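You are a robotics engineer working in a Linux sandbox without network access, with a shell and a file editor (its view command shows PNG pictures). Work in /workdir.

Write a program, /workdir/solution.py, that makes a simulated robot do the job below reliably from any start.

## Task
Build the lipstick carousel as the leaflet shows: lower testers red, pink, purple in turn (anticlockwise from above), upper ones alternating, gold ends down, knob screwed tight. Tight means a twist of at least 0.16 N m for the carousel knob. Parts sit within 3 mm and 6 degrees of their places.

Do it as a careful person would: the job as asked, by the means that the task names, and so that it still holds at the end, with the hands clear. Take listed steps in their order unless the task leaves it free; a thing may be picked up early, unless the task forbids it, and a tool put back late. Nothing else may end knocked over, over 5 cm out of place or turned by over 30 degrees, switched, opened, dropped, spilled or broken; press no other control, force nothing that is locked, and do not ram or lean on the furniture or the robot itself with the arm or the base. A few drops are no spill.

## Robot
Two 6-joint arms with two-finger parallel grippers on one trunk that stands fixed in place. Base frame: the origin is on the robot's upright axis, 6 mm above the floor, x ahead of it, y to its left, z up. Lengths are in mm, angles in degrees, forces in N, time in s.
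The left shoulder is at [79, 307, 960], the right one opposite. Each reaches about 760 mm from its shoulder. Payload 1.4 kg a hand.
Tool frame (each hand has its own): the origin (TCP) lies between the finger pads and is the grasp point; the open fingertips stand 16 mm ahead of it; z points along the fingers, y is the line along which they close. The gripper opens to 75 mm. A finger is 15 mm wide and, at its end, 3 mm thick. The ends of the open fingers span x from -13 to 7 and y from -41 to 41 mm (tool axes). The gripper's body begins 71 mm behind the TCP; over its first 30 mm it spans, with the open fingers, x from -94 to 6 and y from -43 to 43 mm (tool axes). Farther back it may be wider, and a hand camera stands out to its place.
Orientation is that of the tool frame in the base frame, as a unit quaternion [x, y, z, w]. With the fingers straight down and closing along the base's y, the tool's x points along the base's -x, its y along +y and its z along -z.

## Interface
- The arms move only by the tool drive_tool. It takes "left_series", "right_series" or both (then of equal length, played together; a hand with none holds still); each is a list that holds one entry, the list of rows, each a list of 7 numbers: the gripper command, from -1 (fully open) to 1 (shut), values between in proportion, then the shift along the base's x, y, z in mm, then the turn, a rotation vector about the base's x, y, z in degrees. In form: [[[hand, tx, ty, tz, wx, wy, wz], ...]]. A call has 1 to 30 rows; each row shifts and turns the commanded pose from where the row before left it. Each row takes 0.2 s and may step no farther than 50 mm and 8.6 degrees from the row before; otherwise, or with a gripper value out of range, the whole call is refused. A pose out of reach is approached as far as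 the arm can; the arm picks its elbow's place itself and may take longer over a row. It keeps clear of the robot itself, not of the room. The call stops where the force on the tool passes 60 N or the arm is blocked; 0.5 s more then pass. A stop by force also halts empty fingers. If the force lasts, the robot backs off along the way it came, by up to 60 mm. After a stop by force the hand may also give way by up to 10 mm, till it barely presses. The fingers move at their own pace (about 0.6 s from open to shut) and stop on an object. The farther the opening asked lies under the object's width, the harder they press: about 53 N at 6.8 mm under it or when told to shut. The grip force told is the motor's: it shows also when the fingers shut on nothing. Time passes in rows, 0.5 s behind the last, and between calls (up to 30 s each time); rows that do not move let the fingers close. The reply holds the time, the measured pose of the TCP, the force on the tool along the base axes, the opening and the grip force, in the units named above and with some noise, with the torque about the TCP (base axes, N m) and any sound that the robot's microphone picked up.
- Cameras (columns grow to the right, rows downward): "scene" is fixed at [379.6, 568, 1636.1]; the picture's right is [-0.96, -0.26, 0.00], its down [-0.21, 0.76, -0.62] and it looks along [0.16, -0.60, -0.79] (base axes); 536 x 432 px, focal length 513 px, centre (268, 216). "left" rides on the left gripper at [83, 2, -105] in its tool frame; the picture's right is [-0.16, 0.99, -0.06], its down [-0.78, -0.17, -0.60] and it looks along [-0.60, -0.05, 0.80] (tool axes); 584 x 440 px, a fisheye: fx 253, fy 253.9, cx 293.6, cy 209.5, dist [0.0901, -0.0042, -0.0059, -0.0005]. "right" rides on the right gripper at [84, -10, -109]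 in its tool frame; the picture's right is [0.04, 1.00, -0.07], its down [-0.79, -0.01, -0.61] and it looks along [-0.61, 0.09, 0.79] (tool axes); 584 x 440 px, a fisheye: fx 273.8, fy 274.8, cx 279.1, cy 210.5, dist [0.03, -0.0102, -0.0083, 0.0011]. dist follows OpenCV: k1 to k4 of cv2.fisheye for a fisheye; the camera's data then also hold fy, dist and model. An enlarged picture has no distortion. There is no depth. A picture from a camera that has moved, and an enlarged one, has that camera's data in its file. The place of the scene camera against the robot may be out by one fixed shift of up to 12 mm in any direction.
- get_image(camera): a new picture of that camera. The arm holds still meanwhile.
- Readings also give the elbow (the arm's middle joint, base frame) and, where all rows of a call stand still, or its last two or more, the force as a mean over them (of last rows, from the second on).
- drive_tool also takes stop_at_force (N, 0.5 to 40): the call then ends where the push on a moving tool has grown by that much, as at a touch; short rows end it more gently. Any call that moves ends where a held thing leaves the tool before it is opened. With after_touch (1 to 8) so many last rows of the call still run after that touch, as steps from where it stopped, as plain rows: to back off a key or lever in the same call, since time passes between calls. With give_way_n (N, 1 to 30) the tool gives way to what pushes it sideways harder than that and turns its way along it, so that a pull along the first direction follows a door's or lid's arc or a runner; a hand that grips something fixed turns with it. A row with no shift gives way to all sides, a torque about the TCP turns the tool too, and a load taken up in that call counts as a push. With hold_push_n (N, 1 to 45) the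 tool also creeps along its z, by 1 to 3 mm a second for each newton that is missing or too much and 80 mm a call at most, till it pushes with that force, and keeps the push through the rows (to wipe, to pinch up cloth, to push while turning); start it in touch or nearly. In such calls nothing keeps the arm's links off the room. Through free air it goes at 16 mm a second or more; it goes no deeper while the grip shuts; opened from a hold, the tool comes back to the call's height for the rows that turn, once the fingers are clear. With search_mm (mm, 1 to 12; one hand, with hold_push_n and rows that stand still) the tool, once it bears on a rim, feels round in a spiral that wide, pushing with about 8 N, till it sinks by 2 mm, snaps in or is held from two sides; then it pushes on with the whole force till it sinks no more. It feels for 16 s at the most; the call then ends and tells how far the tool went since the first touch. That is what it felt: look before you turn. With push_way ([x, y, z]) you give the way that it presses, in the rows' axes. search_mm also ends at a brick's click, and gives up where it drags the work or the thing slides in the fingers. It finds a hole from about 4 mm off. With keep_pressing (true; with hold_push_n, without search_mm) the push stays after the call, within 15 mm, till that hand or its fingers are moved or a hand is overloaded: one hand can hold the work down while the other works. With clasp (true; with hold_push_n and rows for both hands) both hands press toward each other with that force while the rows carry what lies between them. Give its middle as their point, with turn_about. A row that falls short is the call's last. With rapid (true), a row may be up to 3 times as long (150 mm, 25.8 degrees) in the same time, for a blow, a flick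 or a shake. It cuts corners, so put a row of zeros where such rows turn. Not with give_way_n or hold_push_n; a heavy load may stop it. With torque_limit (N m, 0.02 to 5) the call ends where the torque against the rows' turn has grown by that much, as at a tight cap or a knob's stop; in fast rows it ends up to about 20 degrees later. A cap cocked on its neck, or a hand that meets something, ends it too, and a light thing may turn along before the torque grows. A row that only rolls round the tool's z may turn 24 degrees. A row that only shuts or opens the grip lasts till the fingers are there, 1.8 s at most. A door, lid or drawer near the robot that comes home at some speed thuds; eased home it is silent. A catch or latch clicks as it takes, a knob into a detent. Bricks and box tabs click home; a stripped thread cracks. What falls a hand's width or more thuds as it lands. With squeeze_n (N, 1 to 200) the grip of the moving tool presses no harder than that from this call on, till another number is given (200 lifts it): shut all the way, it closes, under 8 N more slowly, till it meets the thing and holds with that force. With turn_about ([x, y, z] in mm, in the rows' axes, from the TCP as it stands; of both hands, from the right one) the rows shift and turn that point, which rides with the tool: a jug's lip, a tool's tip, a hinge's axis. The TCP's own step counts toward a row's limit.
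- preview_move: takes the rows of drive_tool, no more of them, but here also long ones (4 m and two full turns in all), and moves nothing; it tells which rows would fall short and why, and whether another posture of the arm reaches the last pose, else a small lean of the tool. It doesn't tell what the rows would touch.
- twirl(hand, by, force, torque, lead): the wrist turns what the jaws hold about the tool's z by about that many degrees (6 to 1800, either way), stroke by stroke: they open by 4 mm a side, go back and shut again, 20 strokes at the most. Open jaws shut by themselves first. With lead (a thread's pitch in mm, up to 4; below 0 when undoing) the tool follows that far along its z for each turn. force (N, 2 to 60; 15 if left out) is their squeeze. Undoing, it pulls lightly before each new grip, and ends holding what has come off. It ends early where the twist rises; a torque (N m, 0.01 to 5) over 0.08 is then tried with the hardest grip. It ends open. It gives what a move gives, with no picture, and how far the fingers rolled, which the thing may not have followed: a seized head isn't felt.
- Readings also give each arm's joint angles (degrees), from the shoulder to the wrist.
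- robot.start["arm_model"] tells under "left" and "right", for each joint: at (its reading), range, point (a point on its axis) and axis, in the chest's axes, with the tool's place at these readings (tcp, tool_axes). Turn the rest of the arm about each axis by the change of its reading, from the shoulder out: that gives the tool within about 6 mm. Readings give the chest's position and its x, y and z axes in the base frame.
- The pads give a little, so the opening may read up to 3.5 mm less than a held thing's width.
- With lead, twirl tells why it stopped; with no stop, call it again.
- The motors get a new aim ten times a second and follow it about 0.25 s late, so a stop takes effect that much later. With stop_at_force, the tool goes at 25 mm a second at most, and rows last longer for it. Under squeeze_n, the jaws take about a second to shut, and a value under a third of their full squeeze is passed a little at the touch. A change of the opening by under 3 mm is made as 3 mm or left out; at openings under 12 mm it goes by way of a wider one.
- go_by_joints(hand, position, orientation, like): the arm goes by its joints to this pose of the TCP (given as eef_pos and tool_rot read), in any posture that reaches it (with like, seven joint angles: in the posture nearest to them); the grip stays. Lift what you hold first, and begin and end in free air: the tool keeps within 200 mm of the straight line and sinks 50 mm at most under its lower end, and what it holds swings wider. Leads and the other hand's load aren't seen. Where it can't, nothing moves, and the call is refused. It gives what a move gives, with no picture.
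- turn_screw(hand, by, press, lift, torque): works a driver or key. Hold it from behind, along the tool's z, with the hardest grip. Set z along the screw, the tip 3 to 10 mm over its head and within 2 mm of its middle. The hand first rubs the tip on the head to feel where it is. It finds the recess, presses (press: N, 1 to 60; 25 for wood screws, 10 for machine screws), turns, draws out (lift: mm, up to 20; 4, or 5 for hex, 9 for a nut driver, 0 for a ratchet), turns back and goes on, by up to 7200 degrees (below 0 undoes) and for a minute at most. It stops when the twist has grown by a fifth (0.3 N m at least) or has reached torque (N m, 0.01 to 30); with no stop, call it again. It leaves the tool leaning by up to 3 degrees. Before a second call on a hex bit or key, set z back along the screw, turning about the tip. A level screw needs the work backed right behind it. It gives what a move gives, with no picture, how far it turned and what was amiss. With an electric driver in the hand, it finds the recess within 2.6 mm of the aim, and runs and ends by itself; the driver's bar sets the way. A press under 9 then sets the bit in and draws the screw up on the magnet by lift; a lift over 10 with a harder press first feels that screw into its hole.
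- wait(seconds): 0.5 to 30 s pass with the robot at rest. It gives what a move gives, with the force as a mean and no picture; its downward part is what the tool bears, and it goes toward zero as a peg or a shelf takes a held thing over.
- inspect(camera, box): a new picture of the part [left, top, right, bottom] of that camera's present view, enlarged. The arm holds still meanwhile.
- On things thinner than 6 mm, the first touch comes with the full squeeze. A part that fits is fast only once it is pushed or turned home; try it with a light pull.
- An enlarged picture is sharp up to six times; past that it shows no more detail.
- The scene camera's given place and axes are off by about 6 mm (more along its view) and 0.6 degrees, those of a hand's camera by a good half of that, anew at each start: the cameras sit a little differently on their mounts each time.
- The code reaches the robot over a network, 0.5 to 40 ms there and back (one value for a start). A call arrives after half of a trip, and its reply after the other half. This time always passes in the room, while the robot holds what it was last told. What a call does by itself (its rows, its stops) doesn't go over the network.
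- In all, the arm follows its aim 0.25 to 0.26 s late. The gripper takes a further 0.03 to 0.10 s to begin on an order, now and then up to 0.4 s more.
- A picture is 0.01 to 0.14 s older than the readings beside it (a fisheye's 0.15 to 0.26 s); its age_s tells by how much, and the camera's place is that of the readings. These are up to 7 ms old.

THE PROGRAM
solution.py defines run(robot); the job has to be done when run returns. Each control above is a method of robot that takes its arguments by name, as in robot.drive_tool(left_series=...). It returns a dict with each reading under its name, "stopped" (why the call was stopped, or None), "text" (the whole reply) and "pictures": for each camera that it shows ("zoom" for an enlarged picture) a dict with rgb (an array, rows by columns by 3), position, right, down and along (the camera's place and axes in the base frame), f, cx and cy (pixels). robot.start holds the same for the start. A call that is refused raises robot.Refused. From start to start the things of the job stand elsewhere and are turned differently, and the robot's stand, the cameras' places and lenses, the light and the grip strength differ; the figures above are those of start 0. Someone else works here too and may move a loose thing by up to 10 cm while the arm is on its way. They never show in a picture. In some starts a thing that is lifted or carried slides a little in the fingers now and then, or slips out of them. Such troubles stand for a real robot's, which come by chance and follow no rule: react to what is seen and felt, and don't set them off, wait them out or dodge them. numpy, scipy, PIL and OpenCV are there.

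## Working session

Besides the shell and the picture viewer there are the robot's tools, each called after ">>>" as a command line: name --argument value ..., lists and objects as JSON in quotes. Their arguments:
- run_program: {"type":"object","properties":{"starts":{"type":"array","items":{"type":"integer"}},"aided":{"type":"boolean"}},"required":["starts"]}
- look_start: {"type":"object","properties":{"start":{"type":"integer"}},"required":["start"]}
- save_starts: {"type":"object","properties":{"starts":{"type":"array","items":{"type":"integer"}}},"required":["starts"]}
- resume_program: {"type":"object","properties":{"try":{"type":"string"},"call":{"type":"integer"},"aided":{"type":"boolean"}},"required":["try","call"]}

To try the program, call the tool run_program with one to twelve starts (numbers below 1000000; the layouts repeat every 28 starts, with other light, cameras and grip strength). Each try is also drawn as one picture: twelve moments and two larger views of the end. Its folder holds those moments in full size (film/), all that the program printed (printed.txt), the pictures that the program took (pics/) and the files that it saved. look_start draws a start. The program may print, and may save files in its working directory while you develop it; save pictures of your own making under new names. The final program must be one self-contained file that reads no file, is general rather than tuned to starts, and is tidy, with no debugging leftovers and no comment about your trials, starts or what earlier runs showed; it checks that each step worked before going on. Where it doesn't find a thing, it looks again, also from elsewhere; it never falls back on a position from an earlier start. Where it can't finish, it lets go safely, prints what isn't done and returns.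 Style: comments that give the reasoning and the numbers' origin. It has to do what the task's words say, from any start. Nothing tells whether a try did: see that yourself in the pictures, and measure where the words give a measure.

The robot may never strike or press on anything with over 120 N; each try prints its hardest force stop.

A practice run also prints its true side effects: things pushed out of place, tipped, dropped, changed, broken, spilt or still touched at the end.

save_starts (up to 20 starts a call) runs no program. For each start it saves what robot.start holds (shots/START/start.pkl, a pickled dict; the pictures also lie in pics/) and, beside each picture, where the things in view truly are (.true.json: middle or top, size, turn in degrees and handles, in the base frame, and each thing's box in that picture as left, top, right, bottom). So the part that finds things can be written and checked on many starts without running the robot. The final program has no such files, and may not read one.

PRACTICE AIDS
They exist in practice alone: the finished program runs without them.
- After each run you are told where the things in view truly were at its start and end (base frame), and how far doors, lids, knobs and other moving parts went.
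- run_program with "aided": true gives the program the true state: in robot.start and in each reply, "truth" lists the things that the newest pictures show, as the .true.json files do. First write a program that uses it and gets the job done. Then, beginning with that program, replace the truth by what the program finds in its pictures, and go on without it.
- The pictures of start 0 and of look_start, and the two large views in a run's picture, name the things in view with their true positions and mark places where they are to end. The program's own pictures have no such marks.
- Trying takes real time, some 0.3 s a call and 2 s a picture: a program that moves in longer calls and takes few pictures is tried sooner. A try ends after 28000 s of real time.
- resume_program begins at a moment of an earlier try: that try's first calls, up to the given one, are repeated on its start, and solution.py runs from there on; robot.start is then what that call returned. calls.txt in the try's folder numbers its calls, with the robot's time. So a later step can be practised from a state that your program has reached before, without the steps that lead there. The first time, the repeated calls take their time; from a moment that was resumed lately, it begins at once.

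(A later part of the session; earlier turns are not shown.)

View /workdir/runs/038_start135/film.png

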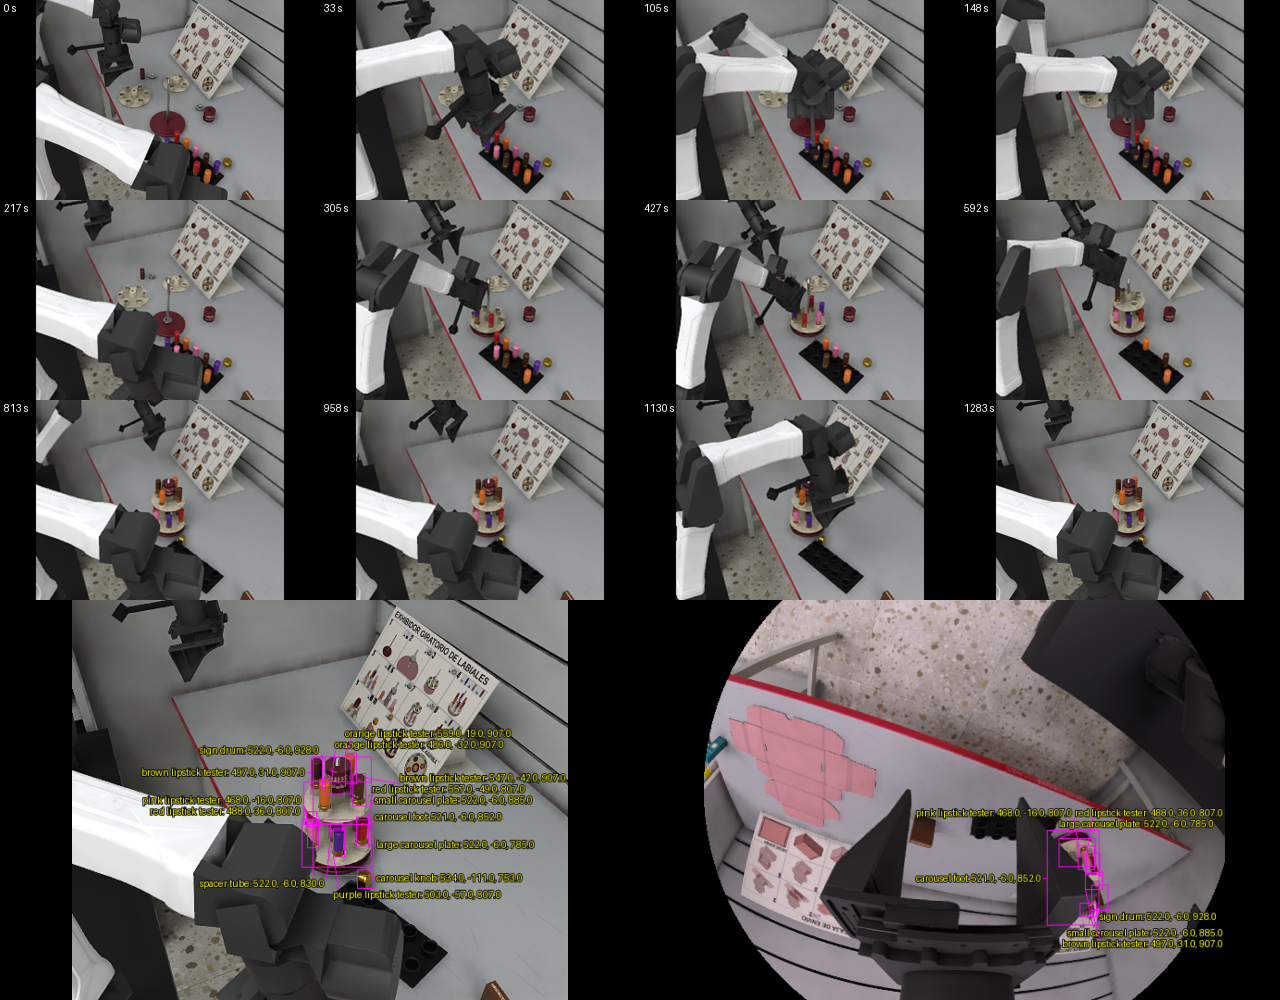

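View /workdir/runs/038_start141/film.png

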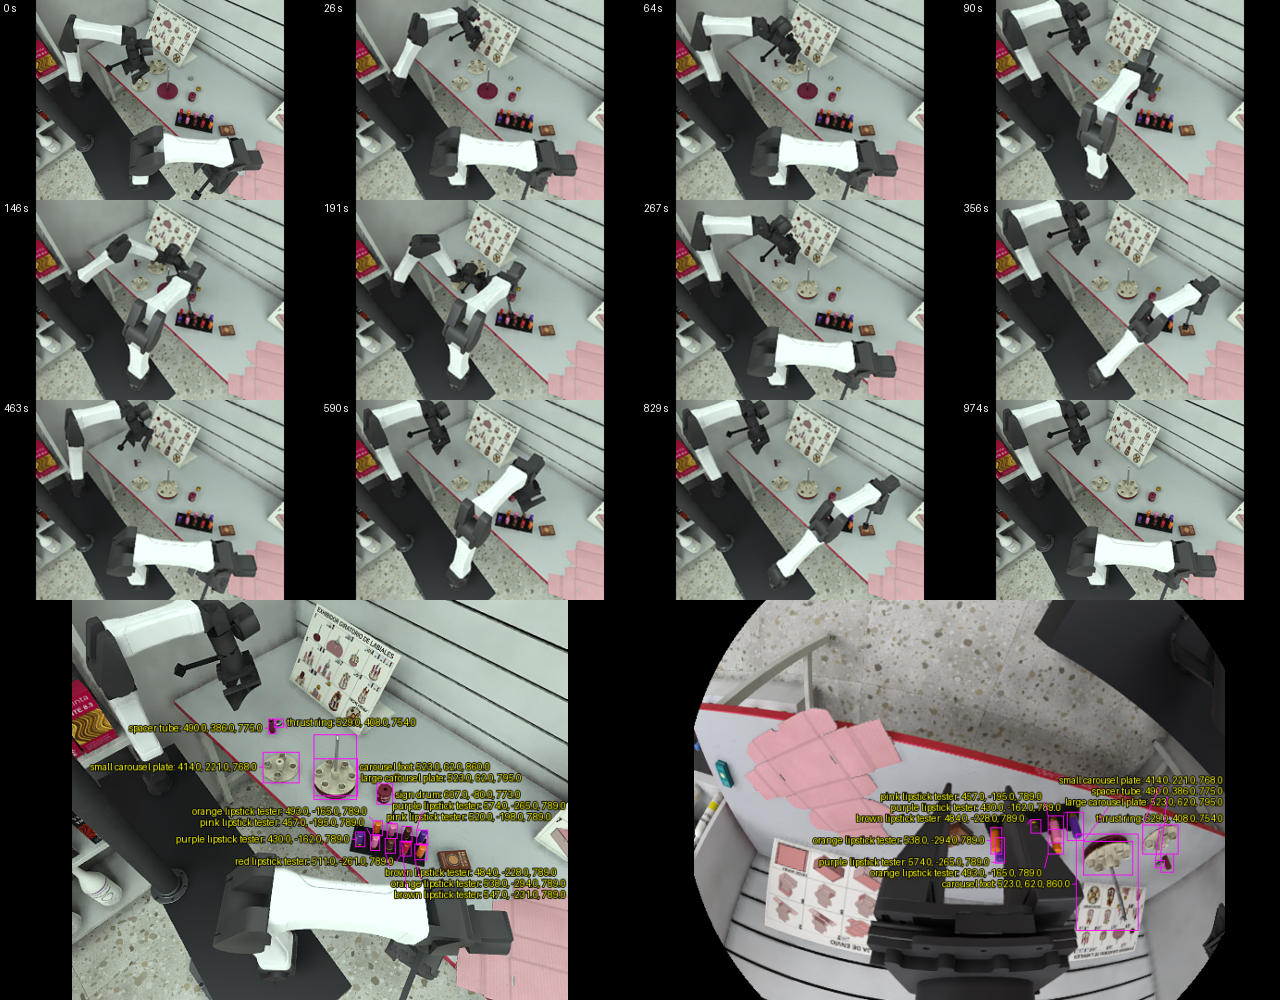

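```bash
cd /workdir && cat src/00_head.py src/10_kin.py src/20_shapes.py
```

```text
"""Builds the lipstick carousel with two soft arms, guided by the hand cameras.

The leaflet's order: thrust ring, large plate, six testers, spacer tube, thrust
ring, small plate, four testers, sign drum, knob.

The arms' readings are several degrees off, far more than the fits allow.  So
the program first calibrates both arms on the carousel's foot, then finds every
part by matching its outline, and steers each grip and each fit by what the
cameras show: one hand works while the other looks on from the side.

Units are mm, degrees (radians where said), N and s; places are in the base frame.
"""
import contextlib
import copy
import itertools

import cv2
import numpy as np
from scipy import ndimage
from scipy.optimize import linear_sum_assignment
from scipy.sparse.csgraph import shortest_path
from scipy.spatial import ConvexHull, Delaunay
from scipy.spatial.distance import cdist
from scipy.spatial.transform import Rotation

UP = np.array([0.0, 0.0, 1.0])


class Trouble(Exception):
    """A step did not work out; the caller may try it anew."""


class Unfinished(Exception):
    """No further try would help."""


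class BadHold(Trouble):
    """The part has to be set down and gripped anew."""


class Lost(Trouble):
    def __init__(self, part):
        super().__init__(f"the {part} is not seen where it should be")
        self.part = part


# --------------------------------------------------------------------------
# Geometry
# --------------------------------------------------------------------------

def norm(v):
    return np.linalg.norm(v, axis=-1)


def unit(v):
    v = np.asarray(v, float)
    return v / np.maximum(norm(v), 1e-9)[..., None]


def turn(degrees):
    """Matrix of a rotation vector."""
    return cv2.Rodrigues(np.radians(np.asarray(degrees, float)))[0]


def turn_of(matrix):
    """Rotation vector of a matrix."""
    return Rotation.from_matrix(matrix).as_rotvec(degrees=True)


def turn_onto(a, b):
    """The shortest rotation vector that takes direction a to direction b."""
    axis = np.cross(a, b)
    return unit(axis) * np.degrees(np.arctan2(norm(axis), np.dot(a, b)))


def level(heading):
    """The level unit vector of a heading."""
    return np.array([np.cos(np.radians(heading)), np.sin(np.radians(heading)), 0.0])


def bearing(v):
    return np.degrees(np.arctan2(v[1], v[0]))


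def wrap(angle, period=360.0):
    return (angle + period / 2) % period - period / 2


def box(xs, ys, zs):
    return np.array(list(itertools.product(xs, ys, zs)), float)


def attitude(heading, tilt, roll=0.0):
    """Tool axes with the fingers tilted from straight down toward a heading.

    Without roll the jaws close along a level line and the camera hangs under the hand.
    """
    return turn([0, 0, heading]) @ turn([0, -tilt, 0]) @ np.diag([-1.0, 1.0, -1.0]) @ turn([0, 0, roll])


def heading_of(axes):
    return wrap(bearing(axes[:, 1]) - 90.0)


class Pose:
    """A place p and axes R."""

    def __init__(self, p, R=None):
        self.p = np.array(p, float)
        self.R = np.eye(3) if R is None else np.array(R, float)

    def __matmul__(self, other):
        return Pose(self.p + self.R @ other.p, self.R @ other.R)

    def inverse(self):
        return Pose(-self.R.T @ self.p, self.R.T)

    def out(self, points):
        """Own coordinates to outer ones."""
        return np.asarray(points, float) @ self.R.T + self.p

    def into(self, points):
        """Outer coordinates to own ones."""
        return (np.asarray(points, float) - self.p) @ self.R

    def shifted(self, by):
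        return Pose(self.p + by, self.R)

    def turned(self, by, about):
        Q = turn(by)
        return Pose(about + Q @ (self.p - about), Q @ self.R)

    def plus(self, step):
        """Shifted by step[:3] and turned by step[3:] about its own origin."""
        return Pose(self.p + step[:3], turn(step[3:]) @ self.R)

    def minus(self, other):
        return np.r_[self.p - other.p, turn_of(self.R @ other.R.T)]


# --------------------------------------------------------------------------
# An arm's kinematics, and how far its readings are from the truth
# --------------------------------------------------------------------------

JOINTS = [0, 1, 3, 4, 5, 6]      # the third of the seven listed joints is a dummy

# The unknowns of one arm, with their usual values and spreads: six joint offsets
# (the brief's 2 to 6 degrees, mostly in the wrist), sag in degrees per N m of the
# two big joints and of two wrist joints, half the play of the first joint, the
# camera's shift and turn about the fingertips (the shift is small once the
# fingers were seen; the turn is the brief's), and the rest of the arm's trim.
ERROR_MEAN = np.r_[np.zeros(6), 0.06, 0.025, 0.3, 0.95, 0.11, np.zeros(12)]
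ERROR_SPREAD = np.r_[0.2, 0.7, 0.8, 3.0, 2.0, 3.0, 0.025, 0.02, 0.15, 0.3, 0.03,
                     [0.2] * 3, [0.35] * 3, [1.2] * 3, [0.25] * 3]
PLAY, MOUNT, TRIM = 10, slice(11, 17), slice(17, 23)


class Reading:
    """What one arm reads at one moment, and to which side its first joint's play lies."""

    def __init__(self, joints, play, opening):
        self.joints, self.play, self.opening = joints, play, opening


class Kinematics:
    def __init__(self, start, side):
        model, chest = start["arm_model"][side], np.array(start["chest position"])
        self.zero = np.array(model["at"])[JOINTS]
        self.limits = np.array(model["range"], float)[JOINTS]
        self.points = np.array(model["point"])[JOINTS] + chest
        self.axes = unit(np.array(model["axis"])[JOINTS])
        self.tool = Pose(np.array(model["tcp"]) + chest, turn(turn_of(np.array(model["tool_axes"]).T)))
        self.shoulder = np.r_[self.points[0, :2], self.points[1, 2]]
        upper, fore = self.points[2] - self.points[1], self.points[3] - self.points[2]
        self.straight = self.zero[2] - norm(turn_onto(upper, fore))
        # The readings are trimmed so that, with the fingers down, the TCP's place is right on
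        # average (hence the brief's few millimetres at several degrees).  The trim is the rigid
        # step that best undoes the joints' errors there, and nearly linear in them.
        self.middle = np.array([400, self.shoulder[1], 840])
        places = self.middle + box((-120, 0, 70), (-150, 0, 150), (-60, 60))
        postures = [self.solve(Pose(place, attitude(0, 0)), self.zero)[0] for place in places]
        moved = np.vstack([self.jacobian(joints)[1][:3] @ self.slip_slopes(joints) for joints in postures])
        rigid = np.vstack([self.carried(place)[:3] for place in places])
        self.trim = -np.linalg.lstsq(rigid, moved, rcond=None)[0]
        self.errors = ERROR_MEAN.copy()

    def forward(self, joints):
        """The tool's pose, and a point and the axis of each joint."""
        R, t = np.eye(3), np.zeros(3)
        points, axes = np.empty((6, 3)), np.empty((6, 3))
        for i, (point, axis) in enumerate(zip(self.points, self.axes)):
            points[i], axes[i] = R @ point + t, R @ axis
            R = R @ turn(axis * (joints[i] - self.zero[i]))
            t = points[i] - R @ point
        return Pose(t, R) @ self.tool, points, axes

    def jacobian(self, joints):
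        """The tool's pose, and its step per degree of each joint."""
        tool, points, axes = self.forward(joints)
        return tool, np.vstack([np.radians(np.cross(axes, tool.p - points)).T, axes.T])

    def carried(self, place):
        """The step at a place per step of the work space's middle."""
        slopes = np.eye(6)
        slopes[:3, 3:] = np.radians(np.cross(np.eye(3), place - self.middle)).T
        return slopes

    def slip_slopes(self, joints):
        """Each joint's slip per unit of the six offsets and the four sags."""
        tool, points, axes = self.forward(joints)
        # Rough link masses (kg) are enough: the fitted sag takes up their scale.
        masses = np.array([1.0, 1.0, 0.4, 0.4, 0.7])
        centres = np.array([(points[1] + points[2]) / 2, (points[2] + points[3]) / 2,
                            points[4], points[5], tool.out([-40, 0, -95])])
        slopes = np.eye(6, PLAY)
        for j in range(1, 5):
            lever = masses[j - 1:] @ (centres[j - 1:] - points[j])
            slopes[j, 5 + j] = 9.81e-3 * (axes[j, 1] * lever[0] - axes[j, 0] * lever[1])
        return slopes

    def slips(self, joints, errors):
        """True minus read joint angles, apart from the play."""
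        tool, jacobian = self.jacobian(joints)
        trim = np.linalg.solve(jacobian, self.carried(tool.p) @ (self.trim @ errors[:PLAY] + errors[TRIM]))
        # A stretched arm cannot take the whole trim: its elbow yields by +9 or -12 degrees (measured by camera).
        return self.slip_slopes(joints) @ errors[:PLAY] + trim / max(1.0, trim[2] / 9, -trim[2] / 12)

    def true_joints(self, reading, errors):
        return reading.joints + self.slips(reading.joints, errors) - np.eye(6)[0] * errors[PLAY] * reading.play

    def truth(self, reading, errors=None):
        """Where the tool really is."""
        return self.forward(self.true_joints(reading, self.errors if errors is None else errors))[0]

    def solve(self, goal, joints, limits=None):
        """Damped Newton steps to the joint angles for a pose; also tells how far it falls short."""
        limits = self.limits if limits is None else limits
        weights = np.r_[1, 1, 1, 5, 5, 5]        # a degree counts like 5 mm
        for _ in range(30):
            joints = np.clip(joints, *limits.T)
            tool, jacobian = self.jacobian(joints)
            miss, J = goal.minus(tool) * weights, jacobian * weights[:, None]
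            for _ in range(2):      # a joint that presses on its limit is left out
                step = np.linalg.solve(J.T @ J + 0.01 * np.eye(6), J.T @ miss)
                J[:, joints == np.where(step < 0, *limits.T)] = 0
            if norm(miss) < 0.03 or np.abs(step).max() < 0.002:
                break
            joints = joints + step * min(1.0, 20.0 / np.abs(step).max())
        return joints, norm(miss)

    def may_reach(self, pose):
        """A quick test: the arm model's links are 610 mm long up to where the last two axes meet."""
        return norm(pose.out([-44, 0, -166]) - self.shoulder) < 610

    def inverse(self, goal, joints):
        """The joint readings at which the tool truly has a pose, and how far it falls short."""
        for _ in range(8):
            slips = self.slips(joints, self.errors)
            limits = self.limits + [2, -2] + slips[:, None]
            # The robot keeps its elbow 8 degrees short of straight; 2 more are spared, as at every limit.
            limits[2, 0] = self.straight + max(10 + slips[2], 7)
            true, short = self.solve(goal, joints + slips, limits)
            before, joints = joints, true - slips
            if np.abs(joints - before).max() < 0.1:
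                break
        return joints, short


# --------------------------------------------------------------------------
# Shapes of the parts and of the hand
# --------------------------------------------------------------------------
# Every part is turned about an upright axis.  A profile lists its corners from
# the underside outward and up: radius, height, whether the corner shows as a
# line inside the outline, and the paint of the face that follows.  The sizes
# were measured on enlarged pictures and hold for a foot of 136 mm; the kit's
# common scale is measured in the survey.

FOOT = [(0, 0, 0, None), (68, 0, 0, "maroon"), (68, 7, 0, None), (66.9, 8.6, 0, None), (65.8, 9.5, 0, "maroon"),
        (17, 18, 0, None), (4.9, 18, 0, None), (4.9, 204.2, 0, None), (3.55, 206, 0, None), (3.55, 216.5, 0, None),
        (2.8, 217.6, 0, None), (0, 217.6, 0, None)]
RING = [(5.4, 2, 0, None), (7.5, 0, 1, "steel"), (16.3, 0, 0, None), (16.95, 0.5, 0, "steel"), (16.95, 3.5, 1, "black"),
        (16.95, 5.5, 1, "steel"), (16.95, 8.5, 0, None), (16.3, 9, 0, "steel"), (7.5, 9, 1, None), (5.4, 7, 1, None),
        (5.4, 2, 0, None)]
SPACER = [(5.4, 2, 0, None), (7.5, 0, 0, "maroon"), (10.9, 0, 0, "maroon"), (10.9, 50, 0, "maroon"),
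          (5.4, 50, 1, None), (5.4, 40, 0, None)]
DRUM = [(5.4, 2, 0, None), (7.5, 0, 0, "maroon"), (21.95, 0, 0, "maroon"), (21.95, 46, 0, "maroon"),
        (5.4, 46, 1, None), (5.4, 36, 0, None)]
KNOB = [(4, 8, 0, None), (4, 1.5, 0, None), (5.5, 0, 0, "gold"), (9, 0, 0, "gold"), (9, 3.9, 0, None),
        (14.95, 3.9, 0, "gold"), (14.95, 13.8, 1, None), (14.95, 16.2, 0, None), (14.2, 17.4, 0, "gold"),
        (6.5, 21.6, 0, "gold"), (0, 22, 0, None)]
TESTER = [(0, 0, 0, "gold"), (8.85, 0, 0, None), (9.35, 0.55, 0, "gold"), (9.4, 25.5, 1, "cap"), (9.4, 66, 0, None),
          (9.2, 67.5, 0, None), (6, 69.8, 0, "cap"), (0, 70, 0, None)]
CUP = [(13.3, 4, 0, "cream"), (13.25, 19.4, 0, None), (12.9, 20, 0, None), (11.6, 20, 0, None), (10.1, 18.5, 1, None),
       (10.1, 4, 0, None)]
# One of the rack's cups, with its share of the rack's floor.
SOCKET = [(34, 0, 0, None), (34, 4, 0, None), (13.2, 4, 0, None), (13.2, 19, 0, None), (10, 19, 0, None)]
SEAT, CUP_DEPTH = FOOT[5][1], CUP[2][1] - CUP[0][1]


def plate_profile(radius):
    return [(5.4, 2, 0, None), (7.5, 0, 1, "cream"), (radius, 0, 1, "gold"), (radius, 3.3, 1, "cream"),
            (14, 4, 0, "cream"), (14, 36, 1, "cream"), (5.4, 36, 1, None), (5.4, 26, 0, None)]


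class Shape:
    """Turned pieces, each (x, y, profile), and the cylinders (x, y, radius, low, high) that they fill."""

    def __init__(self, pieces, solids, cups=()):
        self.pieces = [(np.array([x, y, 0.0]), np.array([c[:3] for c in profile], float), [c[3] for c in profile])
                       for x, y, profile in pieces]
        self.solids = np.array(solids, float)
        self.cups = np.array(cups, float)
        self.radius, self.height = self.pieces[0][1][:, :2].max(axis=0)
        self.skin, self.skin_normals, self.skin_paints = self._skin()

    def _skin(self):
        """Points all over the faces, about 5 mm apart (9 on the wide discs)."""
        points, normals, paints = [], [], []
        for centre, corners, faces in self.pieces:
            for (r0, z0, _), (r1, z1, _), paint in zip(corners, corners[1:], faces):
                length = np.hypot(r1 - r0, z1 - z0)
                step = 9.0 if abs(r1 - r0) > 30 else 5.0
                rows = int(np.ceil(length / step))
                for share in (np.arange(rows) + 0.5) / rows:
                    r, z = r0 + share * (r1 - r0), z0 + share * (z1 - z0)
                    out = circle(max(5, int(2 * np.pi * r / step)))
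                    points.append(centre + r * out + z * UP)
                    normals.append((out * (z1 - z0) - UP * (r1 - r0)) / length)
                    paints += [paint or ""] * len(out)
        return np.vstack(points), np.vstack(normals), np.array(paints)

    def outline(self, eye, pixel):
        """Points on the lines seen from eye, about 5 pixels (of that size) apart, their tangents and normals."""
        found = []
        for centre, corners, _ in self.pieces:
            e = eye - centre
            run = np.diff(corners[:, :2], axis=0)
            lengths = norm(run)
            normals = np.c_[run[:, 1], -run[:, 0]] / lengths[:, None]
            for k, (r, z, marked) in enumerate(corners[:-1]):
                nr, nz = normals[k]
                # The two lines along which a flank turns away from the eye.
                if abs(nr) > 0.35 and lengths[k] > 2.5:
                    cosine = (r - nz * (e[2] - z) / nr) / max(np.hypot(e[0], e[1]), 1e-6)
                    count = int(np.clip(lengths[k] / (5 * pixel), 1, 40))
                    along = corners[k, :2] + np.outer((np.arange(count) + 0.5) / count, run[k])
                    for sign in (-1, 1) if nr > 0 and abs(cosine) < 1 else ():
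                        out = level(bearing(e) + sign * np.degrees(np.arccos(cosine)))
                        found.append(np.c_[centre + np.outer(along[:, 0], out) + np.outer(along[:, 1], UP),
                                           np.tile(np.r_[nr * UP - nz * out, nr * out + nz * UP], (count, 1))])
                if k == 0:
                    continue
                # A corner shows where one of its faces is turned away, or as a marked line
                # where both faces are seen at least 2 pixels wide.
                out = circle(int(np.clip(2 * np.pi * r / (5 * pixel), 12, 120 if r > 30 else 60)))
                points = r * out + z * UP
                sight = unit(e - points)
                facing = np.c_[np.sum(sight * out, axis=1), sight[:, 2]] @ normals[k - 1:k + 1].T
                convex = run[k - 1, 0] * run[k, 1] - run[k - 1, 1] * run[k, 0] > 0
                shows = (facing[:, 0] * facing[:, 1] < 0) & convex
                if marked:
                    shows |= (facing * lengths[k - 1:k + 1]).min(axis=1) > min(2 * pixel, 0.8)
                mean = unit(normals[k - 1] + normals[k])
                found.append(np.c_[centre + points, np.cross(UP, out), mean[0] * out + mean[1] * UP][shows])
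        return np.hsplit(np.vstack(found), 3)


def circle(count):
    angles = (np.arange(count) + 0.5) * 2 * np.pi / count
    return np.c_[np.cos(angles), np.sin(angles), np.zeros(count)]


def ball(middle, radius):
    return middle + radius * np.vstack([circle(8), UP, -UP])


def plain_shape(profile):
    radius, height = np.max([c[:2] for c in profile], axis=0)
    return Shape([(0, 0, profile)], [(0, 0, radius, 0, height)])


def plate_shape(radius, count, pitch_radius):
    cups = [pitch_radius * level(360.0 * i / count) + CUP[0][1] * UP for i in range(count)]
    return Shape([(0, 0, plate_profile(radius))] + [(x, y, CUP) for x, y, _ in cups],
                 [(0, 0, radius, 0, 4), (0, 0, 14, 4, 36)] + [(x, y, 13.2, 4, 20) for x, y, _ in cups], cups)


SHAPES = {"foot": Shape([(0, 0, FOOT)],
                        [(0, 0, 68, 0, 9), (0, 0, 30, 9, 16), (0, 0, 5, 9, 204), (0, 0, 3.6, 204, 217)]),
          "ring": plain_shape(RING), "spacer": plain_shape(SPACER), "drum": plain_shape(DRUM),
          "knob": Shape([(0, 0, KNOB)], [(0, 0, 14.9, 3.9, 16.5), (0, 0, 9, 0, 20)]),
          "tester": Shape([(0, 0, TESTER)], [(0, 0, 9.4, 0, 68), (0, 0, 6, 68, 70)]),
          "socket": Shape([(0, 0, SOCKET)], [(0, 0, 34, 0, 4), (0, 0, 13.2, 4, 19)]),
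          "carousel": plain_shape([(0, 0, 0, None), (70, 0, 0, None), (70, 30, 0, None), (55, 198, 0, None),
                                   (0, 228, 0, None)]),
          "large plate": plate_shape(69, 6, 52.2), "small plate": plate_shape(59, 4, 42.3)}


class Part:
    """A thing of the kit.  Its pose is that of the middle of its underside."""

    def __init__(self, kind, pose, scale, colour=None):
        self.kind, self.pose, self.scale, self.colour = kind, pose, scale, colour
        self.shape = SHAPES[kind]
        self.sunk = -1.0        # up to this height a cup of the rack hides it
        self.riders = {}        # the testers on a plate, by the numbers of their cups

    def __str__(self):
        return f"{self.colour} {self.kind}" if self.colour else self.kind

    def at(self, pose):
        twin = copy.copy(self)
        twin.pose = pose
        return twin

    @property
    def axis(self):
        return self.pose.R[:, 2]

    @property
    def radius(self):
        return self.scale * self.shape.radius

    @property
    def height(self):
        return self.scale * self.shape.height

    @property
    def middle(self):
        return self.pose.p + self.axis * self.height / 2

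    @property
    def top(self):
        return self.pose.p + self.axis * self.height

    @property
    def badge(self):
        """A point amid the part's own paint: on a disc, in a tester's cap, else in the middle."""
        return self.pose.p + self.axis * (6 if self.shape.radius > 50 else self.height * (0.8 if self.colour else 0.5))

    @property
    def reach(self):
        """The radius of a ball about the middle that holds it all."""
        return np.hypot(self.radius, self.height / 2)

    @property
    def lean(self):
        return norm(turn_onto(UP, self.axis)) if self.axis[2] > -0.9999 else 180.0

    @property
    def fallen(self):
        return self.axis[2] < 0.978     # by over 12 degrees

    def cloud(self):
        return self.pose.out(self.scale * self.shape.skin)

    def distance(self, points):
        """Of each point from the part's cylinders; below zero inside."""
        local, solids = self.pose.into(points)[:, None], self.scale * self.shape.solids
        aside = norm(local[..., :2] - solids[:, :2]) - solids[:, 2]
        return np.maximum(aside, np.maximum(solids[:, 3] - local[..., 2], local[..., 2] - solids[:, 4])).min(axis=1)

    def hides(self, points, eye, grow):
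        """Which points the part's cylinders, grown by that much, hide from eye."""
        a = self.pose.into(points)
        d = self.pose.into(eye) - a
        d[np.abs(d[:, 2]) < 1e-6, 2] = 1e-6
        hidden = np.zeros(len(a), bool)
        dd = d[:, 0] ** 2 + d[:, 1] ** 2 + 1e-9
        for x, y, r, low, high in self.scale * self.shape.solids:
            ox, oy = a[:, 0] - x, a[:, 1] - y
            nearest = -(ox * d[:, 0] + oy * d[:, 1]) / dd
            half = np.sqrt(np.maximum(nearest ** 2 - (ox ** 2 + oy ** 2 - (r + grow) ** 2) / dd, 0))
            t0, t1 = (low - grow - a[:, 2]) / d[:, 2], (high + grow - a[:, 2]) / d[:, 2]
            enter = np.maximum(nearest - half, np.minimum(t0, t1))
            leave = np.minimum(nearest + half, np.maximum(t0, t1))
            # A ray that starts inside a cylinder, as from a rounded corner, has to cross 5 mm of it.
            hidden |= (enter < 1) & (leave > np.where(enter > 0, enter, 5.0 / norm(d)))
        return hidden


class Block:
    """A convex piece of the hand."""

    def __init__(self, corners):
        hull = ConvexHull(corners)
        self.corners = hull.points[hull.vertices]
        planes = np.unique(np.round(hull.equations, 4), axis=0)
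        self.normals, self.offsets = planes[:, :3], planes[:, 3]

    def distance(self, points):
        return (points @ self.normals.T + self.offsets).max(axis=1)

    def hides(self, points, eye, grow):
        here = points @ self.normals.T + self.offsets - grow
        there = eye @ self.normals.T + self.offsets - grow
        with np.errstate(divide="ignore", invalid="ignore"):
            cut = here / (here - there)
        enter = np.where(there < here, cut, 0.0).max(axis=1).clip(0, None)
        return enter < np.where(there > here, cut, 1.0).min(axis=1).clip(None, 1)


FULL_OPENING = 75.0
# A finger's cross sections, measured on side and front views of the hand: tool z,
# its span in tool x, and its thickness outward from the pad.
FINGER = [(16, -5, 6.3, 3), (-9, -26.5, 6.3, 7), (-40, -57, 6.3, 17.5), (-52, -94, 6.3, 20), (-66, -94, 6.3, 20)]


class OpenFingers:
    """The outline of the wide open fingers in their own camera; it tells how that camera sits."""

    # Each line's ends: tool x, distance outward from the pad, tool z.
    LINES = [((6.3, 15.0, -33), (6.3, 8.3, -13)), ((6.3, 6.5, -6), (6.3, 3.5, 13)),
             ((5.8, 2.3, 15.6), (5.8, 0.8, 15.6)), ((4, 0, 16), (-4, 0, 16)), ((-7, 0, 13.5), (-22, 0, -4))]
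    solids, radius, height = np.zeros((0, 5)), 50.0, 0.0

    def __init__(self):
        ends = np.array([[(x, sign * (FULL_OPENING / 2 + out), z) for x, out, z in line]
                         for line in self.LINES for sign in (-1, 1)])
        shares = np.linspace(0, 1, 8)[:, None, None]
        self.points = (ends[:, 0] + shares * (ends[:, 1] - ends[:, 0])).reshape(-1, 3)
        self.tangents = np.tile(unit(ends[:, 1] - ends[:, 0]), (len(shares), 1))
        self.skin = box([6.3], (-40, 40), range(-30, 11, 5))
        self.skin_normals = np.tile([1.0, 0, 0], (len(self.skin), 1))
        self.skin_paints = np.full(len(self.skin), "black")

    def outline(self, eye, pixel):
        return self.points, self.tangents, 0 * self.points


SHAPES["fingers"] = OpenFingers()


class HandShape:
    """The hand in its tool frame, as convex blocks; each finger's blocks ride on its pad."""

    def __init__(self, mount):
        self.fingers = [(sign, Block(np.vstack([box((back, front), (0, sign * thick), [z])
                                                for z, back, front, thick in pair])))
                        for sign in (-1, 1) for pair in zip(FINGER, FINGER[1:])]
        axis, behind = np.array([-44.6, 0, 0]), mount.out([0, 0, -10.5])
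        rod = box([0], (-5, 5), (-5, 5))
        self.camera = Block(mount.out(box((-10, 10), (-10, 10), (-21, 0))))
        self.body = [Block(box((-94, 6.3), (-43, 43), (-58, -82))),
                     Block(box((-90, -70), (-20, 20), (-82, -106))),
                     Block(np.vstack([axis + 31 * circle(8) + z * UP for z in (-82, -190)])),
                     Block(np.vstack([behind + rod, axis + behind[2] * UP + rod])), self.camera]

    def blocks(self, opening):
        """Each block with the shift that it has at this opening."""
        return ([(block, np.array([0, sign * opening / 2, 0])) for sign, block in self.fingers]
                + [(block, np.zeros(3)) for block in self.body])


class HandAt:
    """The hand at a pose, as something that hides things."""

    def __init__(self, shape, pose, opening):
        self.blocks, self.pose = shape.blocks(opening), pose
        self.middle, self.reach = pose.out([-10, 0, -90]), 125.0

    def hides(self, points, eye, grow):
        points, eye = self.pose.into(points), self.pose.into(eye)
        hidden = np.zeros(len(points), bool)
        for block, shift in self.blocks:
            if block.distance((eye - shift)[None])[0] > 12:      # not the camera's own housing
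                hidden |= block.hides(points - shift, eye - shift, grow)
        return hidden
```

```bash
cd /workdir && cat src/40_arm.py
```

```text
# --------------------------------------------------------------------------
# Driving an arm by its true pose
# --------------------------------------------------------------------------

# How far (degrees) each joint's command has to lead before friction lets it go, as the
# readings show it; a little on the low side, so that corrections do not overshoot.
FRICTION_LEAD = np.array([0.12, 0.42, 0.2, 0.22, 0.15, 0.15])
# How far each joint gives under a load, in degrees per N m, from the lag that goes with the read force.
GIVE = np.array([0.72, 0.75, 0.77, 6.5, 6.3, 5.7])
FIRST_JOINT = np.eye(6)[0]
BALL = 42.0     # balls of this radius cover the arm's links


class Stopped(Trouble):
    """The robot broke off a move."""


class Arm:
    def __init__(self, robot, side):
        self.robot, self.side = robot, side
        self.sign = 1 if side == "left" else -1
        self.kin = Kinematics(robot.start, side)
        self.lens = robot.start["pictures"][side]
        self.given_mount = self.kin.tool.inverse() @ camera_pose(self.lens)
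        self.seen_mount = self.given_mount
        self.shape = HandShape(self.given_mount)
        self.gains = np.ones(3)
        self.other = None
        self.reading = Reading(self.kin.zero, 0.0, FULL_OPENING)
        self.command, self.grip = self.kin.tool, -1.0
        self.held, self.hold = None, None       # the part in the fingers, and its pose in the tool frame
        self.read(robot.start)

    def read(self, reply):
        """The joints are told to 0.1 degrees only; the TCP's place, told to 0.1 mm, refines them."""
        joints = np.array(reply[self.side + "_joint angles"], float)[JOINTS]
        tool, jacobian = self.kin.jacobian(joints)
        J = jacobian[:3]
        joints += np.linalg.solve(J.T @ J + 10 * np.eye(6), J.T @ (reply[self.side + "_eef_pos"] - tool.p))
        swing = (joints[0] - self.reading.joints[0]) / max(self.kin.errors[PLAY], 0.02)
        self.reading = Reading(joints, np.clip(self.reading.play + swing, -1, 1), reply[self.side + "_opening"])
        self.force, self.torque = np.array(reply[self.side + "_ft_force"]), np.array(reply[self.side + "_torque"])
        self.refresh()

    def refresh(self):
        self.pose = self.kin.truth(self.reading)
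        if self.held:
            self.held.pose = self.pose @ self.hold

    @property
    def opening(self):
        return self.reading.opening

    @property
    def posture(self):
        """The joints' readings, less the play that the first one has taken up."""
        return self.reading.joints - FIRST_JOINT * self.kin.errors[PLAY] * self.reading.play

    def posture_for(self, pose):
        """The elbow-up posture for a pose, and how far it falls short."""
        return self.kin.inverse(pose, np.array([bearing(pose.p - self.kin.shoulder), 35, 60, 25, 90, 0]))

    def balls(self, posture):
        """The middles of balls that cover the forearm and the wrist, and of such as cover the hand."""
        tool, points, axes = self.kin.forward(posture + self.kin.slips(posture, self.kin.errors))
        links = np.vstack([np.linspace(points[2], points[3], 9), (points[3] + points[4]) / 2,
                           points[4] + np.outer([0, 40, 80], axes[4])])
        hand = np.vstack([box((-65, -20), (-22, 22), (-65, -20))[[0, 2, 4, 5, 6, 7]], box((-45, 15, 75), [0], [-115])])
        return tool, links, tool.out(hand)

    def mount(self, errors=None):
        errors = self.kin.errors if errors is None else errors
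        return self.seen_mount.turned(errors[MOUNT][3:], 5 * UP).shifted(errors[MOUNT][:3])

    @property
    def camera(self):
        return self.pose @ self.mount()

    def hand(self):
        return HandAt(self.shape, self.pose, self.opening)

    def fisheye(self, points):
        """Where points show in the camera's whole picture."""
        lens, local = self.lens, self.camera.into(points)
        angle = np.arctan2(norm(local[:, :2]), local[:, 2]).clip(0, 1.3)
        angle = angle * (1 + sum(k * angle ** (2 * i + 2) for i, k in enumerate(lens["dist"])))
        return unit(local[:, :2]) * angle[:, None] * [lens["f"], lens["fy"]] + [lens["cx"], lens["cy"]]

    def look(self, points):
        """An enlarged picture that takes in the points."""
        pixels = self.fisheye(np.asarray(points, float))
        size = np.array(self.lens["rgb"].shape[1::-1])
        # Under a sixth of the width there is no more detail; over 400 pixels the rim is stretched too far.
        half = np.clip(np.ptp(pixels, axis=0).max() / 2 + 20, size[0] / 12, 200)
        middle = np.clip((pixels.min(axis=0) + pixels.max(axis=0)) / 2, half, size - half)
        frame = [int(v) for v in np.r_[middle - half, middle + half]]
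        picture = self.robot.inspect(camera=self.side, box=frame)["pictures"]["zoom"]
        view = View(picture, self.camera, self.gains, [self.hand(), self.other.hand()])
        view.arm, view.reading = self, self.reading
        return view

    def drive(self, commands, **options):
        """Sends the arm through commanded poses, one a row."""
        rows = []
        for command in between([self.command, *commands], 49.0, 8.5):
            rows.append([self.grip, *map(float, np.round(command.minus(self.command), 4))])
            self.command = command
        for first in range(0, len(rows), 30):
            try:
                reply = self.robot.drive_tool(**{self.side + "_series": [rows[first:first + 30]]}, **options)
            except self.robot.Refused as refusal:
                raise Unfinished(f"the robot refused a move: {refusal}") from refusal
            other, resting_at = self.other, self.other.reading.joints
            other.read(reply)
            self.read(reply)
            if reply["stopped"]:        # both hands are now commanded to where they were read at the stop
                note("STOP", self.side, reply["stopped"], self.pose, self.force)  #D
                self.command, other.command = self.kin.forward(self.reading.joints)[0], other.kin.forward(resting_at)[0]
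                raise Stopped(f"the {self.side} arm stopped: {reply['stopped']}")

    def move(self, postures, free=True, **options):
        """Goes through postures, one a row, leading each joint by its friction and the first by its play."""
        joints, play, half_play = self.reading.joints, self.reading.play, self.kin.errors[PLAY]
        commands, way = [], np.zeros(6)
        for posture in postures:
            wanted = posture[0] - (joints[0] - half_play * play)
            if abs(wanted) > 0.02:      # for less than 0.2 mm, crossing the play is not worth it
                play = np.sign(wanted)
            goal = posture + FIRST_JOINT * half_play * play
            way, joints = np.clip(way + (goal - joints) / 0.04, -1, 1), goal
            commands.append(self.kin.forward(joints + way * FRICTION_LEAD)[0])
        # The last row stands still, so that the next picture (0.25 s old) shows the arm at rest.
        commands = [self.command, *commands, commands[-1]]
        try:
            self.drive(commands[1:], **options)
            miss = joints - self.reading.joints
            note('  move', self.side, len(postures), self.pose, 'miss', miss, 'F', self.force, 'op', self.opening)  #D
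            if free and norm(self.force) > 20 and np.abs(miss).max() > 3:       # more than friction and sag make
                raise Stopped(f"the {self.side} arm met something")
        except Stopped as stop:
            if free and "left the tool" not in str(stop):       # back the way it came
                here = self.kin.forward(self.reading.joints)[0]
                self.drive(commands[np.argmin([norm(command.p - here.p) for command in commands])::-1])
            raise
        if free:
            # What is missed in free air is sag under a load, or a command that the robot has changed;
            # up to 0.25 degrees it is mostly chance.
            chance = 0.75 * np.clip(miss, -0.5, 0.5)
            self.command = self.kin.forward(self.reading.joints + chance + way * FRICTION_LEAD)[0]

    def follow(self, poses, pace=12.0, **options):
        """Goes straight from one true pose to the next, by that many mm a row."""
        postures = [self.posture]
        for pose in between([self.pose, *poses], pace, min(7.0, pace / 2)):
            postures.append(self.kin.inverse(pose, postures[-1])[0])
        self.move(postures[1:], **options)

    def nudge(self, point, shift, **options):
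        """Shifts a point of the tool by a few mm.

        Each joint that moves comes to rest a little at random, so only the shoulder and two
        wrist joints move; the others are commanded to where they stick.
        """
        _, points, axes = self.kin.forward(self.kin.true_joints(self.reading, self.kin.errors))
        moving = [1, 3, 4]
        slopes = np.radians(np.cross(axes[moving], point - points[moving])).T
        shifts = np.linspace(0, shift, int(norm(shift) / 3) + 2)[1:]
        steps = np.zeros((len(shifts), 6))
        steps[:, moving] = np.linalg.solve(slopes.T @ slopes + 0.1 * np.eye(3), slopes.T @ shifts.T).T
        self.move(self.posture + steps, **options)

    def bear(self, poses, forces, **options):
        """Goes through true poses, one a row, and pushes straight down with these forces.

        A command that merely lies lower would make the soft wrist skid forward, so each
        joint is led by what it gives under its own share of the load.
        """
        posture, commands = self.posture, []
        for pose, force in zip(poses, forces):
            posture = self.kin.inverse(pose, posture)[0]
            levers = np.degrees(self.kin.jacobian(posture + self.kin.slips(posture, self.kin.errors))[1][2]) / 1000
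            lead = -GIVE * levers * force
            room = np.abs(np.where(lead < 0, *self.kin.limits.T) - posture) - 1.5
            commands.append(posture + lead / max(1.0, np.max(np.abs(lead) / np.maximum(room, 0.1))))
        self.move(commands, free=False, **options)

    def set_fingers(self, opening, **options):
        self.grip = float(np.clip(1 - 2 * opening / FULL_OPENING, -1, 1))
        self.drive([self.command], **options)

    def open_wide(self):
        if self.grip > -1:
            self.set_fingers(FULL_OPENING)

    def take(self, part):
        self.held, self.hold = part, self.pose.inverse() @ part.pose


def camera_pose(picture):
    return Pose(picture["position"], turn(turn_of(np.c_[picture["right"], picture["down"], picture["along"]])))


def between(poses, shift, angle):
    """Poses along straight legs, no farther apart than that; the first is left out."""
    steps = []
    for a, b in zip(poses, poses[1:]):
        gap = b.minus(a)
        count = int(max(norm(gap[:3]) / shift, norm(gap[3:]) / angle)) + 1
        steps += [a.plus(gap * (i + 1) / count) for i in range(count)]
    return steps
```

```bash
cd /workdir && cat src/70_plan.py
```

```text
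# --------------------------------------------------------------------------
# Keeping clear: gaps, the choice of poses, and routes
# --------------------------------------------------------------------------

AMPLE = 14.0        # the gap kept on the way: the arm cuts corners and swings by a few mm
ENOUGH = 6.0        # the gap wanted at a grip or a fit, where the hand is steered by sight
# The shop's furniture that can be within reach: a shelf unit behind the left shoulder (its corner's
# x and y) and the wall at the counter's left end (y), measured on pictures, less a margin of some centimetres.
SHELF, WALL = (175.0, 350.0), 620.0


class Room:
    """What an arm has to keep clear of: the furniture, the parts, other things, and the other arm."""

    def __init__(self, bench, arm, without=(), rival=None):
        self.arm, self.table = arm, bench.table
        parts = [part for part in bench.parts if part is not arm.held and part not in without]
        self.points = np.vstack([bench.clutter, *(part.cloud() for part in parts)])
        self.rival = np.vstack(arm.other.balls(arm.other.posture_for(rival)[0] if rival else arm.other.posture)[1:])

    def hand_gap(self, pose, opening, load=None):
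        """The least gap round the hand at a pose, and round a part that it carries."""
        local = pose.into(self.points)
        local = local[np.all(np.abs(local + 87 * UP) < np.array([100, 58, 103]) + AMPLE, axis=1)]
        gap = AMPLE
        for block, shift in self.arm.shape.blocks(opening):
            # The fingers are meant to come close to the counter.
            gap = block.distance(local - shift).min(initial=gap)
            gap = min(gap, pose.out(block.corners + shift)[:, 2].min() - self.table + ENOUGH * shift.any())
        if load:
            near = self.points[norm(self.points - load.middle) < load.reach + AMPLE]
            gap = min(load.distance(near).min(initial=gap), load.cloud()[:, 2].min() - self.table,
                      load.distance(self.rival).min() - BALL)
        return gap

    def arm_gap(self, posture):
        """The tool's pose in a posture, and the least gap round the arm's links."""
        tool, links, hand = self.arm.balls(posture)
        high = self.points[self.points[:, 2] > links[:, 2].min() - BALL - AMPLE]
        balls = np.vstack([links, hand])
        return tool, min(cdist(links, high).min(initial=1e3), links[:, 2].min() - self.table,
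                         np.maximum(hand[:, 0] - SHELF[0], SHELF[1] - hand[:, 1]).min(), WALL - balls[:, 1].max(),
                         cdist(balls, self.rival).min() - BALL) - BALL

    def gaps_along(self, poses, opening):
        """The gaps on a path through poses, the cheap checks first; a pose out of reach has none."""
        for pose in poses:
            yield self.hand_gap(pose, opening) if self.arm.kin.may_reach(pose) else 0
        for pose in poses:
            posture, short = self.arm.posture_for(pose)
            yield self.arm_gap(posture)[1] - AMPLE + ENOUGH if short < 0.3 else 0
        for pose in between(poses, 10, 5):
            yield self.hand_gap(pose, opening)

    def choose(self, options, opening, least=-20.0):
        """The best of paths (cost, poses, tag) as (worth, poses, tag); worth is the gap less the cost."""
        best = (least, None, None)
        for cost, poses, tag in sorted(options, key=lambda option: option[0]):
            for gap in itertools.accumulate(self.gaps_along(poses, opening), min, initial=ENOUGH):
                if gap - cost <= best[0] or gap < 0.5:
                    break
            else:
                best = (gap - cost, poses, tag)
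        return best

    def gap(self, posture):
        arm = self.arm
        tool, gap = self.arm_gap(posture)
        return min(gap, self.hand_gap(tool, arm.opening, arm.held and arm.held.at(tool @ arm.hold)))

    def length(self, a, b):
        """How far the hand's outer parts go from one posture to another: 3 mm for a degree of its turn."""
        poses = [self.arm.kin.forward(posture)[0] for posture in (a, (a + b) / 2, b)]
        return sum(norm(step[:3]) + 3 * norm(step[3:]) for step in (poses[1].minus(poses[0]), poses[2].minus(poses[1])))

    def route(self, goal, wanted):
        """The shortest chain of postures to a pose with that gap, by way of places above and behind both ends."""
        arm = self.arm
        nodes = [arm.posture, arm.posture_for(goal)[0]]
        gaps = [self.gap(node) for node in nodes]

        def clear(i, j):
            # Near a tight end the gap may be as small as there, but it has to widen on the way.
            length = self.length(nodes[i], nodes[j])
            shares = np.random.default_rng(0).permutation(np.linspace(0, 1, int(length / 14) + 3)[1:-1])
            return all(self.gap(nodes[i] + share * (nodes[j] - nodes[i])) + 1.5
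                       > min(wanted, gaps[i] + 0.05 * share * length, gaps[j] + 0.05 * (1 - share) * length)
                       for share in shares)

        if clear(0, 1):
            return nodes
        for end, pose in enumerate((arm.pose, goal)):
            back = unit((arm.kin.shoulder - pose.p) * [1, 1, 0])
            for rise, retreat in itertools.product((0, 45, 100, 180, 270), (0, 90, 190)):
                if (rise or retreat) and pose.p[2] + rise < self.table + 370:
                    node = arm.kin.inverse(pose.shifted(rise * UP + retreat * back), nodes[end])[0]
                    if self.gap(node) >= AMPLE:
                        nodes, gaps = nodes + [node], gaps + [AMPLE]
        spots = np.array([self.arm.kin.forward(node)[0].out([[0, 0, 0], [80, 0, -100]]).ravel() for node in nodes])
        costs, checked = cdist(spots, spots) + 40, set()
        while True:
            before = shortest_path(costs, indices=0, return_predecessors=True)[1]
            chain = [1]
            while before[chain[0]] >= 0:
                chain.insert(0, before[chain[0]])
            if chain[0] != 0:
                return None
            for leg in zip(chain, chain[1:]):
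                if leg not in checked and not clear(*leg):
                    costs[leg] = 0      # no edge
                    break
                checked.add(leg)
            else:
                return [nodes[i] for i in chain]

    def travel(self, goal):
        """Each leg starts and ends gently, so that the arm neither cuts corners nor jerks its load."""
        chain, postures = self.route(goal, AMPLE) or self.route(goal, ENOUGH + 2), []
        if not chain:
            raise Trouble(f"the {self.arm.side} arm has no clear way")
        for a, b in zip(chain, chain[1:]):
            shares = (1 - np.cos(np.linspace(0, np.pi, int(self.length(a, b) / 32) + 4)[1:])) / 2
            postures += list(a + np.outer(shares, b - a))
        self.arm.move(postures)
```

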